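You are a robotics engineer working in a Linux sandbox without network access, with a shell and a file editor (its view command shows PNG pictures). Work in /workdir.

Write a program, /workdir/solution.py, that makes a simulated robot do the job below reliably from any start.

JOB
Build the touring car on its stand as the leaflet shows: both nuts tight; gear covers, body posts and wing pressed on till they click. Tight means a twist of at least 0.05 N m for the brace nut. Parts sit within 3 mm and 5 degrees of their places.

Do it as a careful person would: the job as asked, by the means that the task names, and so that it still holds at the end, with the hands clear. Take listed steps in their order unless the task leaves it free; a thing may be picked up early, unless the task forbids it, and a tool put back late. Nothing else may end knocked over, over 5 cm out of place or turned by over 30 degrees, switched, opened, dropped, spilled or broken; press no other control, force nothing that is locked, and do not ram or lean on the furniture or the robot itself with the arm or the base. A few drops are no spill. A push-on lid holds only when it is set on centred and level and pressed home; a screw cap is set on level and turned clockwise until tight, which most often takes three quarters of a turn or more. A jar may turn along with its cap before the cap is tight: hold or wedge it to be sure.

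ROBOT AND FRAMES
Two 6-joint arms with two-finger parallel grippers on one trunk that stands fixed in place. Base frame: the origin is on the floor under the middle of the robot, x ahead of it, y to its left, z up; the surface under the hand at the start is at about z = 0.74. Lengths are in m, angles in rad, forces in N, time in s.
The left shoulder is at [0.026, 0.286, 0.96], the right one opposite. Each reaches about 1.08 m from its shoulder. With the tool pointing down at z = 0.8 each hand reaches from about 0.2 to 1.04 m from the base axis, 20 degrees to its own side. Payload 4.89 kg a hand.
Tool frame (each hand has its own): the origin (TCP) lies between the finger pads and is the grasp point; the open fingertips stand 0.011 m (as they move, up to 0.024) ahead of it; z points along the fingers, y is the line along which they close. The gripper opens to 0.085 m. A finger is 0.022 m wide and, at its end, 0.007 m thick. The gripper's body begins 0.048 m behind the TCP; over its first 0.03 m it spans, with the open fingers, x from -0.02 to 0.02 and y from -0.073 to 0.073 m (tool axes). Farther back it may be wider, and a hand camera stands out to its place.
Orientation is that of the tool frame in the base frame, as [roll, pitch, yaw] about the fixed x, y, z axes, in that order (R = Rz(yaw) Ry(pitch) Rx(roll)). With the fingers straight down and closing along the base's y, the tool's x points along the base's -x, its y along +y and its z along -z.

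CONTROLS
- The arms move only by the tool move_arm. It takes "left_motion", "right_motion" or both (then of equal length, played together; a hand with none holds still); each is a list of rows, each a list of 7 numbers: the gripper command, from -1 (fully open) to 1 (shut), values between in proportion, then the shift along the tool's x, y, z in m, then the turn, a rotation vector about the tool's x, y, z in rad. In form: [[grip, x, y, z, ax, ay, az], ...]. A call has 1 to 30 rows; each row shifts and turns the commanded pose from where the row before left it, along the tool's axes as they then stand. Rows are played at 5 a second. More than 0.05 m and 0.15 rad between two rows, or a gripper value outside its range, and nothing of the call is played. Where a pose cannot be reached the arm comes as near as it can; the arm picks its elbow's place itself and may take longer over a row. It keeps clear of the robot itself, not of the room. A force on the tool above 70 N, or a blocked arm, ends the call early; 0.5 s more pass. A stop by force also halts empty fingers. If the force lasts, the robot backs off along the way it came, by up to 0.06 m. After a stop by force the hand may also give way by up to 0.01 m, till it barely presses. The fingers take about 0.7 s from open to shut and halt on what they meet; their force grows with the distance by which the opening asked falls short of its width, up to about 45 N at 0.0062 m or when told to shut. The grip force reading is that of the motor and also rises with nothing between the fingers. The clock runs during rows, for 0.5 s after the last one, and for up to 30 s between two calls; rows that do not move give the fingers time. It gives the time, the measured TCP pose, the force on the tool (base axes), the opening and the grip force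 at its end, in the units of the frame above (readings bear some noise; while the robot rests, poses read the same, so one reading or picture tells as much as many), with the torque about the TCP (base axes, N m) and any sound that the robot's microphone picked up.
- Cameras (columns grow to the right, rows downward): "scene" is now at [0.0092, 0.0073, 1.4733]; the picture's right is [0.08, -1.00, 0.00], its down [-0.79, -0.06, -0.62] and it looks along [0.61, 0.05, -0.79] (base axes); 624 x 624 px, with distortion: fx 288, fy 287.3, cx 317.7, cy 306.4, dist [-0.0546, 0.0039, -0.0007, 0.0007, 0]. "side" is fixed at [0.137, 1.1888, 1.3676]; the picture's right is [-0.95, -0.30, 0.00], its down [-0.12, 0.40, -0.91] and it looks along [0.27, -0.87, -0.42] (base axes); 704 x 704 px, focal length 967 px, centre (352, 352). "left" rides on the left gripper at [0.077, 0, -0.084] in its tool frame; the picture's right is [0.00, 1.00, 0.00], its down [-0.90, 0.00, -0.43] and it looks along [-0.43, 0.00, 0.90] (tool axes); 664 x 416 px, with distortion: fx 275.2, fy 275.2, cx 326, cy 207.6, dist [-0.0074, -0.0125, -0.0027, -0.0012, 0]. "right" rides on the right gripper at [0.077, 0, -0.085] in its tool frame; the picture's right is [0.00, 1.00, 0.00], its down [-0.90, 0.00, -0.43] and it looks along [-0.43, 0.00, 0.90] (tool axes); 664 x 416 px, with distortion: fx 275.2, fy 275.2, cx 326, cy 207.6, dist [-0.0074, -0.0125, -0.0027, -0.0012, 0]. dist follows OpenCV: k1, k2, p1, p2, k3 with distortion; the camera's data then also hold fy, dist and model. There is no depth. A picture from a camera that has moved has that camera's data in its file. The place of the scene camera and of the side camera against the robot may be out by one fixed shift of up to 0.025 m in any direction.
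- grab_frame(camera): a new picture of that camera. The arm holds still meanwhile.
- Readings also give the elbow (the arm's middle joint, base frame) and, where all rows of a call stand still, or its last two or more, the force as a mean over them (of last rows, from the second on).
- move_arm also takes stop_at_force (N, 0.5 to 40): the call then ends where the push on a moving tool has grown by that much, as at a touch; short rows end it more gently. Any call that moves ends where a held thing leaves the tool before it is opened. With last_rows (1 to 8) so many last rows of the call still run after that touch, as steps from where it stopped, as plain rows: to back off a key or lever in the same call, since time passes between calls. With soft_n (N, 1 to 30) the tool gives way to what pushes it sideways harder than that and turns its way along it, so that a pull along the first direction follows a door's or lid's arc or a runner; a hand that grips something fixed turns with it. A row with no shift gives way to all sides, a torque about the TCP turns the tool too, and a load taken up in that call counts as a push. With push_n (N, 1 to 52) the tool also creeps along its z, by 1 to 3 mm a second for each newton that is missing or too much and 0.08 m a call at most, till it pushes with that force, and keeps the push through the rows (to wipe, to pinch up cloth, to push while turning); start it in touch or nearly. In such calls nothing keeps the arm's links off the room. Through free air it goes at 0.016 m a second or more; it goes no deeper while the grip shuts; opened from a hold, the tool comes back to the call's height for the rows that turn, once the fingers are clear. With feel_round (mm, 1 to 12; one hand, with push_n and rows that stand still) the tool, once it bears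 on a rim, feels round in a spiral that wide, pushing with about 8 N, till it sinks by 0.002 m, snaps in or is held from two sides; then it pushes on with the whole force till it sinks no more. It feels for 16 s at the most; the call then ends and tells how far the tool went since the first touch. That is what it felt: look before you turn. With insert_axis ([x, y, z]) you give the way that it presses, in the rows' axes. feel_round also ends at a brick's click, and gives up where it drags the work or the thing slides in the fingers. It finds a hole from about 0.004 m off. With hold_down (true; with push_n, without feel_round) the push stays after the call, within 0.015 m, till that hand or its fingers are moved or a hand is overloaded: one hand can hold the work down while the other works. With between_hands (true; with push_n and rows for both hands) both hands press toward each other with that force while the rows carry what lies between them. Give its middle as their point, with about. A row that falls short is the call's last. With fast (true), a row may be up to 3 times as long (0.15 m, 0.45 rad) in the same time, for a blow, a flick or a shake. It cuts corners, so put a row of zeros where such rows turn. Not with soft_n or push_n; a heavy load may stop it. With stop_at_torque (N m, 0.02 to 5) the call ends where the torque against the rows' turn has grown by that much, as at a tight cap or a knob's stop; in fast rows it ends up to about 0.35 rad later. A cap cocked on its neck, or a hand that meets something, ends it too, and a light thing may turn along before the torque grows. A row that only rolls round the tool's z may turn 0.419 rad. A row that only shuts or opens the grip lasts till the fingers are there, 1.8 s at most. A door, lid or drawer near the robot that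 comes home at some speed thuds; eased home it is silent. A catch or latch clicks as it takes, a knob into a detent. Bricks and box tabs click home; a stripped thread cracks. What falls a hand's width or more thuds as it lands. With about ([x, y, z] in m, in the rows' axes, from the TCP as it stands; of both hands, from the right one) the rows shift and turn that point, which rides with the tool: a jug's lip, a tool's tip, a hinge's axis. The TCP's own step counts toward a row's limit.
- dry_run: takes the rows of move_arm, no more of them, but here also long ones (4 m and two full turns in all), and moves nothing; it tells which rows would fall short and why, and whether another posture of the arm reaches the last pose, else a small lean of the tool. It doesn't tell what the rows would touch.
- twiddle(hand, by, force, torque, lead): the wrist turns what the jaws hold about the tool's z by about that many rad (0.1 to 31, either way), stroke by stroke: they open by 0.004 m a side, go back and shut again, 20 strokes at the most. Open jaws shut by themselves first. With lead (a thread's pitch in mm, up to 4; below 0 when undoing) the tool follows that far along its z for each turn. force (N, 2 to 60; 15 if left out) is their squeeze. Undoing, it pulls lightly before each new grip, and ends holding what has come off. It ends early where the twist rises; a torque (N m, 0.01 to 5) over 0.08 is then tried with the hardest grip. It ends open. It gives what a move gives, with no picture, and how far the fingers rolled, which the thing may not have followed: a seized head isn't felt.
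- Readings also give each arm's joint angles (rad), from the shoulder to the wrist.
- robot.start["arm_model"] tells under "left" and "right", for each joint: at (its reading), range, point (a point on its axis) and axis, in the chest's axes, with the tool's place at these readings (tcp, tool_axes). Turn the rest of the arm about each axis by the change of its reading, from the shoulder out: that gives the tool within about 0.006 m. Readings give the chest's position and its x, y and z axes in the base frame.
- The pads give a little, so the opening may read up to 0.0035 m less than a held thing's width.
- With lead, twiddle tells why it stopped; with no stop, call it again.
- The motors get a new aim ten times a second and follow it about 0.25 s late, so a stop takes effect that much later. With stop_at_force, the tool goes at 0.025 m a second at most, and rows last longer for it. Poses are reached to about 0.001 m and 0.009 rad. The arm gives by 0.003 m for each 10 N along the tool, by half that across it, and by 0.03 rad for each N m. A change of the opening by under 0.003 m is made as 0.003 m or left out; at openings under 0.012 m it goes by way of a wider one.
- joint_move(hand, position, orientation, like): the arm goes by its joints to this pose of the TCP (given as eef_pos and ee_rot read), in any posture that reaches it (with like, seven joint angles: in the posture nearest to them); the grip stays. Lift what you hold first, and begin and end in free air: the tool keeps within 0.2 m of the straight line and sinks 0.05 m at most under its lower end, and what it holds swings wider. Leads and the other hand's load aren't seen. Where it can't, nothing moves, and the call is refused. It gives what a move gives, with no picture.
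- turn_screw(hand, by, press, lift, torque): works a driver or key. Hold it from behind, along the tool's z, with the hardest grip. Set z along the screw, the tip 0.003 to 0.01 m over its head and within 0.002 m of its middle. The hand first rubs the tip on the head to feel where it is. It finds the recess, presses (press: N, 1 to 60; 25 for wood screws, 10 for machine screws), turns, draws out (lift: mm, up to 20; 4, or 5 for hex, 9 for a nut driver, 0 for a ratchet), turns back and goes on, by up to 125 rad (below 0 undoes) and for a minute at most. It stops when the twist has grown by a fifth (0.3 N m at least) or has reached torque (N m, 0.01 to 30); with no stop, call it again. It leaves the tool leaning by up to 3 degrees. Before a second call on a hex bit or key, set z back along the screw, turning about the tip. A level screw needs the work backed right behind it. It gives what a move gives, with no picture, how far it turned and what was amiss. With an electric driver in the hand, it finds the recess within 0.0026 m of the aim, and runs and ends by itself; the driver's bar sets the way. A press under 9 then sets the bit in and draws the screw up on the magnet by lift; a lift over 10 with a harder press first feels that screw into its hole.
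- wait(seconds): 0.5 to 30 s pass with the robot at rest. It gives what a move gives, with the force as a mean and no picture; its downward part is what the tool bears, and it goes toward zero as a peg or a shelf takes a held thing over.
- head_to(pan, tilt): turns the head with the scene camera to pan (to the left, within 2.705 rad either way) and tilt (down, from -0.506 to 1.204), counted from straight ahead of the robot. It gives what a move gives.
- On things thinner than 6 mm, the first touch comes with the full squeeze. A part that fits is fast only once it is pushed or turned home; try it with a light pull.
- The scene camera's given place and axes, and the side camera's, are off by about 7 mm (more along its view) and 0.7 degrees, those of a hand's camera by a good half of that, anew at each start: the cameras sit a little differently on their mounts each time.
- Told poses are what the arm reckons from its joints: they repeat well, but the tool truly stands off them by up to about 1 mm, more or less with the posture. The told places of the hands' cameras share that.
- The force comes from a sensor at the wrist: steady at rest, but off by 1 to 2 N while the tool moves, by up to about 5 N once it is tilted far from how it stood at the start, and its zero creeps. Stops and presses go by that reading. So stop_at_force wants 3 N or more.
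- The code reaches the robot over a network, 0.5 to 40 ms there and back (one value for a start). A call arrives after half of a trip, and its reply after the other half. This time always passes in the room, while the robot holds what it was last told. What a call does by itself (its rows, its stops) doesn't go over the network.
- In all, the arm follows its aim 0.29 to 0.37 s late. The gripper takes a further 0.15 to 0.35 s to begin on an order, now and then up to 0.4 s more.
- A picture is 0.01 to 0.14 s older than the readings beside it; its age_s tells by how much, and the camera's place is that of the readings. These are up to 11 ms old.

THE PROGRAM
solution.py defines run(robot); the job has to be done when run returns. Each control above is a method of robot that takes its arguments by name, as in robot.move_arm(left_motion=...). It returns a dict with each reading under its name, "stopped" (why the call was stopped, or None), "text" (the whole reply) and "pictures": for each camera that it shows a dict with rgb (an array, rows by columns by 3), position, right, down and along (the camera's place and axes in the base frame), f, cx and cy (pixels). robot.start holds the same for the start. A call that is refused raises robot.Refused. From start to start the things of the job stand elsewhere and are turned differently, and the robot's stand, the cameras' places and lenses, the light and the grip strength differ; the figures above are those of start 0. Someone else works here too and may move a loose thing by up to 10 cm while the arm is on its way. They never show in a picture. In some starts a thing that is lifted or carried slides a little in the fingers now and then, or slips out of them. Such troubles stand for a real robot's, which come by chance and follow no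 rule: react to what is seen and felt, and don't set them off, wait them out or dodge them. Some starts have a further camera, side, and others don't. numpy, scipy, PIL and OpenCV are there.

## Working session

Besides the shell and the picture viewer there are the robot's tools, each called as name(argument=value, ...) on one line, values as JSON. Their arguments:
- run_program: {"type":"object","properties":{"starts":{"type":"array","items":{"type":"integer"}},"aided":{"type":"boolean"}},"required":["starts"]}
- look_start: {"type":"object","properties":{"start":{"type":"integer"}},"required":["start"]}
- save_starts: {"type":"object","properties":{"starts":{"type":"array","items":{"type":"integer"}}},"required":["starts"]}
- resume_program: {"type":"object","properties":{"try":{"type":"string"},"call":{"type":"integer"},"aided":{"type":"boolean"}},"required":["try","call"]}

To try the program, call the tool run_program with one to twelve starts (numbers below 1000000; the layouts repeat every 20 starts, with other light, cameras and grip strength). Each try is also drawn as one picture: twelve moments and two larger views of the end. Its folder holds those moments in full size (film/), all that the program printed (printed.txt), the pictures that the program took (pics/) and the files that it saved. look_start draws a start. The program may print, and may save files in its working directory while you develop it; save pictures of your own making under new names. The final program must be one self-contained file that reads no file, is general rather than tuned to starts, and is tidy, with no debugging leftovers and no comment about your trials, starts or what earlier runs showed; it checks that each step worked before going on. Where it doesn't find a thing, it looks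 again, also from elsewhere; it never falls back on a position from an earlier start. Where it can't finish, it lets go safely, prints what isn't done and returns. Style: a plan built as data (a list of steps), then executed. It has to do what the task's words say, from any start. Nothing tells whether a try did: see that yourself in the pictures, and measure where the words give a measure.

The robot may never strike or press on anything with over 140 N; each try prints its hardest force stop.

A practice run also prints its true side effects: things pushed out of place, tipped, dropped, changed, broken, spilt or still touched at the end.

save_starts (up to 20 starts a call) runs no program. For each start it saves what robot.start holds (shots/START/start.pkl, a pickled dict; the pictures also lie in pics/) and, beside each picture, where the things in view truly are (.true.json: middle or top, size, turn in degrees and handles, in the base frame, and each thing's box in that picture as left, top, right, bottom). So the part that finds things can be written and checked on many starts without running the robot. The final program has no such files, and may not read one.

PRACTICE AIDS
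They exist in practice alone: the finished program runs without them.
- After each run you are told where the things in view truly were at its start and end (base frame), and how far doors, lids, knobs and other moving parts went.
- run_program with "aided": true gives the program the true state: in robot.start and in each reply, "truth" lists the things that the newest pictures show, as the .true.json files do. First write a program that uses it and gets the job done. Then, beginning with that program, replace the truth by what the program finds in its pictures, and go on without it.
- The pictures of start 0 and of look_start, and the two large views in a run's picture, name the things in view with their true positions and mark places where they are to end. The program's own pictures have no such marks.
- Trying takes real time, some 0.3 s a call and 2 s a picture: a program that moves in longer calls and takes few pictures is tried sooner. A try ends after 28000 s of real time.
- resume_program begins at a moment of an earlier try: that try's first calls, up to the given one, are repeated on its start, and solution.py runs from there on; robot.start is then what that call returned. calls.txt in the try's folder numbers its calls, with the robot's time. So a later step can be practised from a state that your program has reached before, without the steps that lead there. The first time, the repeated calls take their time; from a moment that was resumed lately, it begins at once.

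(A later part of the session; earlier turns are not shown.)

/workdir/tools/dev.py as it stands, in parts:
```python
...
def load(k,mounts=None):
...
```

```bash
cd /workdir; cat old/explib.py; for f in 6 7 8; do echo ---- e$f; cat old/e$f.py; done; tail -40 runs/010_start16/printed.txt
```

```text
import math, time, pickle, os, json
import numpy as np
import cv2
from scipy.spatial.transform import Rotation as Rot

DOWN = np.diag([-1.0, 1.0, -1.0])
def rz(a): return Rot.from_euler('z', a).as_matrix()
def ry(a): return Rot.from_euler('y', a).as_matrix()
def rx(a): return Rot.from_euler('x', a).as_matrix()
CAM_P = np.array([0.077, 0, -0.084])
CAM_R = np.array([[0, 1, 0], [-0.903, 0, -0.43], [-0.43, 0, 0.903]]).T

class Ex:
    def __init__(s, robot):
        s.r = robot; s.last = robot.start; s.grip = {'left': -1, 'right': -1}; s.n = 0; s.log = []
    def pose(s, h):
        return np.array(s.last[h + '_eef_pos']), Rot.from_euler('xyz', s.last[h + '_ee_rot']).as_matrix()
    def call(s, name, **k):
        t = time.time()
        r = getattr(s.r, name)(**k)
        if 'left_eef_pos' in r: s.last = r
        s.dt = time.time() - t
        return r
    def rows(s, h, p, R, step=0.045, turn=0.14, grip=None):
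        p0, R0 = s.pose(h)
        if R is None: R = R0
        rv = Rot.from_matrix(R0.T @ R).as_rotvec()
        n = max(1, int(math.ceil(max(np.linalg.norm(p - p0) / step, np.linalg.norm(rv) / turn))))
        out = []
        for i in range(n):
            Ri = R0 @ Rot.from_rotvec(rv * i / n).as_matrix()
            out.append([s.grip[h] if grip is None else grip, *(Ri.T @ (p - p0) / n), *(rv / n)])
        return [[float(v) for v in r] for r in out]
    def go(s, h, p, R=None, step=0.045, turn=0.14, **k):
        p = np.array(p, float)
        rows = s.rows(h, p, R, step, turn)
        for i in range(0, len(rows), 30):
            r = s.call('move_arm', **{h + '_motion': rows[i:i + 30]}, **k)
            if r['stopped']: print('stopped', r['stopped']); break
        return r
    def look_pose(s, target, along, dist, down_hint):
        along = np.array(along, float); along /= np.linalg.norm(along)
        d = np.array(down_hint, float); d -= along * (d @ along); d /= np.linalg.norm(d)
        C = np.array([np.cross(d, along), d, along]).T
        U, _, Vt = np.linalg.svd(C @ CAM_R.T); R = U @ Vt
        return np.array(target) - along * dist - R @ CAM_P, R
    def snap(s, cam, tag=''):
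        r = s.call('grab_frame', camera=cam)
        pic = r['pictures'][cam]
        rec = dict(tag=tag, cam=cam, pic=pic, read={k: v for k, v in s.last.items() if k not in ('pictures', 'arm_model')}, truth=r.get('truth'))
        s.log.append(rec)
        return pic
    def save(s, name='log.pkl'):
        pickle.dump(s.log, open(name, 'wb'))
---- e6
def run(robot):
    L, R = H(robot, 'left'), H(robot, 'right')
    try:
        R.go(pose_of((400, -700, 1100), DOWN))
        goal = CAR @ pose_of((14, -35, 23))
        G = pick(L, 'battery', P6(485.3, 181.8, 748, -90), grasp((0, 0, 8), Y, 30), 30, goal)
        put(L, 'battery', goal, G, 30)
        goal = CAR @ pose_of((14, -35, 42))
        G = pick(L, 'brace', P6(459.6, 47.6, 752.3, 152.8, 8.9, -5.2), grasp((0, 0, 5), Y, 8), 8, goal)
        put(L, 'brace', goal, G, 8, hover=18)
        goal = CAR @ pose_of((-32, -35, 46))
        G = pick(L, 'nut', P6(534, 249, 748, -90), grasp((0, 0, 5), Y, 16), 16, goal)
        put(L, 'nut', goal, G, 16, hover=14, let=False)
        L.snap('nut on')
        for k in range(2):
            r = robot.twiddle(hand='left', by=12.0, force=15, torque=0.1, lead=0.7); L.read(r); L.say('twiddle'); L.aim = L.pose; L.snap('twiddled')
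        L.grip = 1 - L.opening / 42.5
        L.go(shifted(L.aim, 35 * Z)); L.snap('nut done')
    finally:
        save()
---- e7
def run(robot):
    L, R = H(robot, 'left'), H(robot, 'right')
    try:
        L.go(shifted(L.aim, -35 * Z))
        for k in range(2):
            r = robot.twiddle(hand='left', by=20.0, force=15, torque=0.1, lead=1.0); L.read(r); L.say('twiddle'); L.aim = L.pose; L.snap('twiddled')
        L.grip = 1 - L.opening / 42.5
        L.go(shifted(L.aim, 35 * Z)); L.snap('nut done')
        goal = CAR @ pose_of((-16.5, 33, 22))
        G = pick(L, 'esc', P6(730.8, 85, 748, -7.3), grasp((0, 0, 8), Y, 26), 26, goal)
        put(L, 'esc', shifted(goal, (1.2, 1.2, 0)), G, 26)
        goal = CAR @ pose_of((-55.3, 33, 22))
        G = pick(L, 'servo', P6(463, -90.5, 748, 79.7), grasp((0, 0, 12), Y, 32), 32, goal)
        put(L, 'servo', goal, G, 32)
        goal = CAR @ pose_of((0, 0, 0))
        goal = CAR @ pose_of((-100, 0, 41.5))
        G = pick(L, 'axle', P6(673, 228.8, 778, -88.7), grasp((0, -37.5, -6), X, 6), 6, goal)
        put(L, 'axle', goal, G, 6, hover=26)
        L.go(shifted(L.aim, 100 * Z), pose_of((400, 600, 1100), DOWN))
        goal = CAR @ pose_of((30, 27.1, 41.6))
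        G = pick(R, 'motor', P6(484, -236.3, 765, -90), grasp((5, 0, -3), X, 54), 54, goal)
        put(R, 'motor', goal, G, 54, hover=22)
        goal = CAR @ pose_of((100, 0, 41.5))
        G = pick(R, 'axle', P6(731, -375, 778, -2), grasp((0, -37.5, -6), X, 6), 6, goal)
        put(R, 'axle', goal, G, 6, hover=26)
        goal = CAR @ pose_of((0, 0, 41.5))
        G = pick(R, 'shaft', P6(484, -376, 769, -90), grasp((-10, 0, -6), Y, 6), 6, goal)
        put(R, 'shaft', goal, G, 6, hover=22)
        goal = CAR @ pose_of((100, 0, 46))
        G = pick(R, 'cover', P6(653.3, -496.5, 744.5, 92.3, -9), grasp((0, 0, 4), Y, 40), 40, goal)
        R.go(pose_of((600, -150, 950), DOWN))
        L.go(pose_of((600, 100, 1000), DOWN))
        cam = pose_of((76.9, 0, -84.75), np.array([[0, 1, 0], [-0.9026, 0, -0.4304], [-0.4304, 0, 0.9026]]).T)
        def look(h, tgt, az, el, dist):
            a, l = az * DEG, el * DEG; hor = np.array([math.cos(a), math.sin(a), 0]); al = hor * math.sin(l) - Z * math.cos(l); dn = hor * math.cos(l) + Z * math.sin(l)
            U, _, Vt = np.linalg.svd(np.c_[np.cross(dn, al), dn, al] @ cam[:3, :3].T); Rt = U @ Vt
            return pose_of(np.array(tgt) - al * dist - Rt @ cam[:3, 3], Rt)
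        L.go(look(L, (600, -150, 935), -90, 90, 200), still=2)
        for t, y in ((55, 0), (55, 90)):
            R.go(pose_of((600, -150, 950), turn(X, t * DEG) @ turn(Z, y * DEG) @ DOWN), still=2); L.snap('cover under')
        L.go(pose_of((600, 200, 1000), DOWN), pose_of((400, 600, 1100), DOWN))
        put(R, 'cover', goal, G, 40, hover=14, let=False)
        R.snap('cover on')
    finally:
        save()
---- e8
CAR = P6(681.7, -107.2, 748, -90)
def press(h, name, top, close, force=32):
    h.width(0)
    G = grasp(top, close, 0)
    if abs(h.roll(G)) > abs(h.roll(flip(G))): G = flip(G)
    h.over(shifted(G, 6 * Z)); h.snap(name + ' over')
    h.go(shifted(G, -10 * Z), step=2, still=0, stop_at_force=4, say=name + ' touch')
    z0 = h.pose[2, 3]; print('   top at', z0 - tip_z(0) - 748)
    for k in range(9):
        h.aim = shifted(h.aim, 0 * Z)
        r = h.play([shifted(h.aim, -1 * Z), shifted(h.aim, -2 * Z)] + [shifted(h.aim, -2 * Z)] * 2, name + ' push')
        if h.force[2] > force or 'click' in r['text']: break
    h.snap(name + ' pressed')
    h.go(shifted(h.aim, 40 * Z)); h.snap(name + ' done')
def run(robot):
    L, R = H(robot, 'left'), H(robot, 'right')
    try:
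        R.play([R.aim] * 15, 'cover push', push_n=30); R.snap('cover pushed')
        print(R.r['text'][-300:])
        R.width(48, 'open'); R.go(shifted(R.aim, 35 * Z)); R.snap('cover done')
        R.go(shifted(R.aim, 100 * Z), pose_of((400, -700, 1100), DOWN))
        goal = CAR @ pose_of((-100, 0, 46))
        L.go(pose_of((600, 250, 950), DOWN))
        G = pick(L, 'cover', P6(785.8, 236.8, 746.5, -164.9, -11.8, -4.5), grasp((0, 0, 4), Y, 40), 40, goal)
        put(L, 'cover', goal, G, 40, hover=14)
        press(L, 'cover', moved(CAR, (-100, 0, 61)), X)
        goal = CAR @ pose_of((0, 0, 61.5))
        G = pick(L, 'deck', P6(552, -108.2, 756, -90), grasp((0, 0, 4.5), Y, 9), 9, goal)
        put(L, 'deck', goal, G, 9, hover=18)
        ax = unit(np.array([14.5, -4.9, 0])); at = pose_of((464, 251.2, 754.5), np.c_[Z, np.cross(ax, Z), ax])
        al = -unit(X + Z); G = grasp((-5.3 + 7.8, 0, 15 - 7.8), Y, 13, al)
        goal = CAR @ pose_of((-131, 0, 64.5), turn(Z, -100 * DEG))
        G = pick(L, 'post', at, G, 13, goal)
        put(L, 'post', goal, G, 13, hover=16, force=5)
        press(L, 'post', moved(CAR, (-131, 0, 100)), X)
        goal = CAR @ pose_of((-151.5, 0, 22))
        G = pick(L, 'bumper', P6(552.5, 123.8, 748, 0), grasp((-1.7, -25, 5), X, 25.4), 25.4, goal)
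        L.over(shifted(CAR @ pose_of((-157, 0, 44)) @ G, 0 * Z), z=900); L.snap('bumper via')
        L.go(CAR @ pose_of((-151.5, 0, 43)) @ G, still=2); L.snap('bumper hover')
        L.go(shifted(goal @ G, -4 * Z), step=2, still=0, stop_at_force=8, say='bumper in'); print('    off goal', (L.pose[:3, 3] - (goal @ G)[:3, 3]).round(1))
        L.width(31, 'open'); L.go(shifted(L.aim, 45 * Z)); L.snap('bumper done')
        L.go(shifted(L.aim, 100 * Z), pose_of((400, 600, 1100), DOWN))
        goal = CAR @ pose_of((152, 0, 51))
        R.go(pose_of((550, -340, 950), DOWN))
        G = pick(R, 'wing', P6(549, -340.4, 748, 0), grasp((5, -22, 17), X, 30), 30, goal)
        R.go(shifted(R.aim, 60 * Z), pose_of((600, -150, 950), DOWN))
        L.width(85); L.go(pose_of((600, 100, 1000), DOWN))
        cam = pose_of((76.9, 0, -84.75), np.array([[0, 1, 0], [-0.9026, 0, -0.4304], [-0.4304, 0, 0.9026]]).T)
        def look(h, tgt, az, el, dist):
            a, l = az * DEG, el * DEG; hor = np.array([math.cos(a), math.sin(a), 0]); al = hor * math.sin(l) - Z * math.cos(l); dn = hor * math.cos(l) + Z * math.sin(l)
            U, _, Vt = np.linalg.svd(np.c_[np.cross(dn, al), dn, al] @ cam[:3, :3].T); Rt = U @ Vt
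            return pose_of(np.array(tgt) - al * dist - Rt @ cam[:3, 3], Rt)
        L.go(look(L, (600, -150, 930), -90, 90, 210), still=2)
        for t, y in ((0, 0), (0, 90), (0, -90), (55, -90), (55, 0), (55, 90)):
            R.go(pose_of((600, -150, 950), turn(X, t * DEG) @ turn(Z, y * DEG) @ DOWN), still=2); L.r = R.r; L.snap('wing under')
        L.go(pose_of((600, 200, 1000), DOWN), pose_of((400, 600, 1100), DOWN))
        R.go(pose_of((600, -200, 950), DOWN))
        put(R, 'wing', goal, G, 30, hover=16)
        press(R, 'wing', moved(CAR, (153, 0, 84)), X)
    finally:
        save()
post in: t565.1 p[660.9  27.4 845.4] e[-1.3  0.2 12.4] F[ 2.2 -0.2  1.7] T[-0.01, 0.22, -0.03] w12.9 g24.9 stopped in row 7 (le  
post rest: t566.4 p[660.9  27.4 845.4] e[0. 0. 0.] F[ 2.  -0.6  1.5] T[0.01, 0.21, -0.01] w12.9 g24.6   
    off goal [-1.3  0.2  8.4]
post open: t568.0 p[660.9  27.4 845.4] e[0. 0. 0.] F[ 1.9 -0.4  0.8] T[0.03, 0.23, 0.01] w20.0 g0.1   
post touch: t577.9 p[681.9  23.8 862.5] e[0.2 0.  0.3] F[-0.5 -0.6  0.2] T[0.06, -0.09, 0.0] w0.0 g18.9   
   top at 90.26364791498327
post push: t579.4 p[681.9  23.9 859.9] e[ 0.2  0.1 -0.4] F[-0.4 -0.4  0.6] T[0.05, -0.08, 0.0] w0.0 g19.2   
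post push: t580.8 p[682.1  23.9 858.3] e[0.3 0.1 0.1] F[-0.6 -0.4  0.7] T[0.03, -0.1, 0.0] w0.0 g18.7   
post push: t582.3 p[681.8  23.8 856.1] e[-0.  -0.  -0.1] F[-0.7 -0.6  0.6] T[0.06, -0.12, -0.01] w0.0 g19.4   
post push: t583.7 p[681.8  23.7 854. ] e[-0.  -0.1 -0.2] F[-0.8 -0.3  0.6] T[0.04, -0.11, -0.01] w0.0 g19.5   
post push: t585.2 p[681.9  23.9 852.1] e[ 0.1  0.1 -0.1] F[-0.6 -0.2  0.5] T[0.02, -0.12, 0.0] w0.0 g19.3   
post push: t586.6 p[681.8  23.7 849.8] e[-0.  -0.1 -0.4] F[-0.4 -0.4  0.1] T[0.1, -0.05, 0.0] w0.0 g19.2   
post push: t588.1 p[682.   23.5 847.9] e[ 0.2 -0.3 -0.2] F[-0.6 -0.6  0.7] T[0.12, -0.1, 0.0] w0.0 g20.1   
post push: t589.5 p[682.   23.5 847.9] e[ 0.1 -0.2  1.9] F[-1.5 -0.1  4.6] T[0.1, -0.09, 0.0] w0.0 g19.0   
post push: t591.0 p[682.   23.7 847.6] e[ 0.1 -0.   3.6] F[-2.4  0.8  8.2] T[0.15, -0.09, -0.02] w0.0 g19.1   
bumper down: t603.9 p[551.3  99.3 775.9] e[ 0.5  0.5 -1.1] F[-0.6 -0.3  0.5] T[0.05, -0.09, 0.01] w35.9 g0.1   
bumper shut: t605.8 p[551.3  99.2 776. ] e[ 0.4  0.3 -0.8] F[-0.7 -0.4  0.7] T[0.08, -0.08, 0.02] w16.6 g24.7   
bumper lifted: t607.3 p[550.7  99.2 815.4] e[-0.3  0.2 -1.3] F[-0.8 -0.2 -0.4] T[0.05, -0.05, -0.03] w16.6 g25.1   
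bumper in: t616.5 p[658.3  47.1 802.5] e[1.6 1.1 7.5] F[0.7 1.1 4.3] T[0.11, -0.24, 0.08] w23.7 g24.6 stopped in row 13 (l  
    off goal [1.6 1.1 3.5]
open: t618.4 p[657.8  47.2 802.2] e[-0.5  0.1 -0.3] F[-0.5 -0.4  0.8] T[0.04, -0.05, 0.01] w31.1 g0.1   
wing down: t637.0 p[ 555.7 -364.   799.4] e[ 1.7 -1.6 10.7] F[ 0.9 -0.7  1.2] T[0.11, -0.01, -0.02] w40.7 g0.7 stopped in row 2 (ri  
wing shut: t638.8 p[ 555.8 -364.2  801.3] e[ 0.1 -0.2  1.9] F[ 1.4 -1.2  4. ] T[0.15, 0.05, -0.05] w0.0 g16.0   
wing lifted: t640.3 p[ 555.3 -364.4  839. ] e[-0.4 -0.4 -0.4] F[-0.1 -0.9  0.4] T[0.12, -0.02, -0.03] w0.0 g16.2   
wing hover: t697.1 p[ 659.8 -264.7  855.8] e[ 0.1 -0.4  0.1] F[ 0.3 -1.   0. ] T[0.11, 0.05, -0.01] w0.0 g16.6   
wing in: t699.9 p[ 659.6 -264.6  835.9] e[-0.1 -0.4  0.2] F[ 0.1 -0.9  0.4] T[0.14, -0.02, -0.01] w0.0 g16.6   
wing rest: t701.2 p[ 659.5 -264.6  835.9] e[-0.2 -0.3  0.2] F[ 0.  -0.8  0.2] T[0.12, -0.03, -0.01] w0.0 g16.4   
    off goal [-0.2 -0.4 -3.8]
wing open: t703.0 p[ 659.5 -264.6  835.9] e[-0.1 -0.3  0.1] F[ 0.  -0.7  0.2] T[0.09, 0.0, -0.01] w36.6 g0.1   
wing touch: t712.3 p[ 681.5 -260.1  845.6] e[-0.2  0.1 -0.6] F[-0.1 -0.7  0. ] T[0.12, -0.04, 0.01] w0.0 g20.1   
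   top at 73.36364791498329
wing push: t713.8 p[ 681.7 -260.1  843.7] e[ 0.   0.1 -0.4] F[-0.1 -0.8  0.3] T[0.12, -0.04, -0.01] w0.0 g20.5   
wing push: t715.2 p[ 681.6 -260.1  841.6] e[-0.1  0.1 -0.4] F[ 0.1 -0.8  0.2] T[0.15, -0.03, -0.01] w0.0 g20.3   
wing push: t716.6 p[ 681.4 -260.   839.5] e[-0.3  0.2 -0.4] F[ 0.3 -0.7  0.1] T[0.07, 0.01, -0.01] w0.0 g20.3   
wing push: t718.1 p[ 681.5 -260.2  837.6] e[-0.1 -0.1 -0.3] F[ 0.4 -0.7  0.3] T[0.12, 0.05, 0.0] w0.0 g20.1   
wing push: t719.6 p[ 681.5 -260.1  835.5] e[-0.1  0.  -0.3] F[ 0.3 -0.7  0.3] T[0.08, 0.02, -0.01] w0.0 g20.5   
wing push: t721.0 p[ 681.6 -260.   835.1] e[0.  0.1 1.4] F[-0.2 -1.   2.7] T[0.07, -0.03, -0.02] w0.0 g19.9   
wing push: t722.5 p[ 681.7 -260.5  834.1] e[ 0.1 -0.4  2.1] F[-1.2 -2.   5.8] T[0.11, 0.03, -0.01] w0.0 g20.1   
wing push: t723.9 p[ 681.7 -261.2  832.5] e[ 0.1 -1.1  2.5] F[-1.4 -2.8  6.3] T[0.03, 0.03, 0.01] w0.0 g20.5   
wing push: t725.4 p[ 681.8 -261.6  830.8] e[ 0.2 -1.5  2.8] F[-1.6 -4.2  6.3] T[0.0, 0.05, -0.02] w0.0 g20.0   
```

```bash
cd /workdir; OMP_NUM_THREADS=1 timeout 500 python tmp/t12.py "[0,12,16]"; ls runs/010_start16 runs/010_start16/film | head -40
```

```text
0: nut>[l c7.4 w16+12/10 tip[1,0,9] l45/45 0.3s] receiver[l c3.1 w26+4/8 tip[-4,0,12] l15/15 1.7s] shaft[r c4.8 w6+12/4 tip[-7,0,-6] l0/0 4.4s] 19s
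12: motor[r c3.7 w54+12/8 tip[5,2,1] l0/0 4.0s] ASIDE bumper for axle [ -11. -220.   -0.] 17s
16: 15s
runs/010_start16:
calls.txt
film
film.png
log.pkl
pics
printed.txt
solution.py

runs/010_start16/film:
00_180s.png
01_255s.png
02_287s.png
03_319s.png
04_360s.png
05_402s.png
06_424s.png
07_478s.png
08_537s.png
09_601s.png
10_669s.png
11_726s.png
```

```bash
cd /workdir; df -h . | tail -1; ls runs/010_start16/pics | head -8; head -c 600 runs/010_start16/calls.txt; python - <<'E'
import pickle
D=pickle.load(open('data/s0.pkl','rb')); print([k for k in D['start']]); print({k:(v if k!='rgb' else 0) for k,v in D['log'][0]['pic'].items()})
E
grep -n -i "twiddle" runs/00[89]_start16/printed.txt | cut -c1-330
```

```text
/dev/vda        252G  3.2G   78G   4% /
211_right.json
211_right.png
214_right.json
214_right.png
220_left.json
220_left.png
223_left.json
223_left.png
1 3.2 s move_arm
2 5.2 s move_arm
3 10.3 s move_arm
4 10.3 s grab_frame
5 12.7 s move_arm
6 14.4 s move_arm
7 14.4 s grab_frame
8 15.9 s move_arm
9 15.9 s grab_frame
10 19.3 s move_arm
11 20.4 s move_arm
12 20.4 s grab_frame
13 22.9 s move_arm
14 24.1 s move_arm
15 26.2 s move_arm
16 27.2 s move_arm
17 27.2 s grab_frame
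18 28.9 s move_arm
19 33.4 s move_arm
20 33.4 s grab_frame
21 35.9 s move_arm
22 37.5 s move_arm
23 37.5 s grab_frame
24 39.0 s move_arm
25 39.0 s grab_frame
26 45.1 s move_arm
27 46.1 s move_arm
28 46.1 s grab_frame
29 49.2 s move_arm
30 50.4 s move_arm
31 52.5 s move_arm
32 5['stopped', 'text', 'clock', 'left_eef_pos', 'left_ee_rot', 'left_ft_force', 'left_wrist_torque', 'left_opening', 'left_grip_force', 'left_joint angles', 'left_elbow', 'right_eef_pos', 'right_ee_rot', 'right_ft_force', 'right_wrist_torque', 'right_opening', 'right_grip_force', 'right_joint angles', 'right_elbow', 'chest position', 'chest axes', 'head pan, tilt', 'truth', 'pictures', 'arm_model']
{'position': array([0.6318, 0.132 , 0.9724]), 'right': array([ 0.0028,  1.    , -0.0028]), 'down': array([ 1.0e+00, -2.8e-03,  9.0e-04]), 'along': array([ 9.0e-04, -2.8e-03, -1.0e+00]), 'f': 275.2, 'cx': 326.0, 'cy': 207.6, 'fy': 275.2, 'dist': array([-0.0074, -0.0125, -0.0027, -0.0012,  0.    ]), 'model': 'radial', 'age_s': 0.113, 'rgb': 0}
runs/008_start16/printed.txt:24:twiddle: t129.0 p[646.6 -75.2 826.8] eNone F[0.  0.1 0.3] T[-0.03, -0.03, -0.02] w24.8 g0.1  ['fingers rolled: 12.008', 'strokes: 6'] 
runs/008_start16/printed.txt:25:twiddle: t180.2 p[646.7 -74.7 825.4] eNone F[ 0.  -0.2  0. ] T[0.02, -0.06, -0.02] w24.8 g0.0  ['fingers rolled: 12.008', 'strokes: 6'] 
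runs/009_start16/printed.txt:1:twiddle: t242.4 p[647.3 -74.6 823.9] eNone F[-0.7 -0.2 -0.1] T[0.02, -0.12, -0.01] w24.8 g0.1 the twist at the wrist rose to the torque asked for ['fingers rolled: 14.364', 'strokes: 7', 'stopped: the twist at the wrist rose to the torque asked for'] 
runs/009_start16/printed.txt:2:twiddle: t254.3 p[647.3 -74.6 823.9] eNone F[-0.4  0.1  0.2] T[0.01, -0.05, 0.0] w24.8 g0.0 the twist at the wrist rose to the torque asked for ['fingers rolled: 0.0', 'strokes: 2', 'stopped: the twist at the wrist rose to the torque asked for'] 
```

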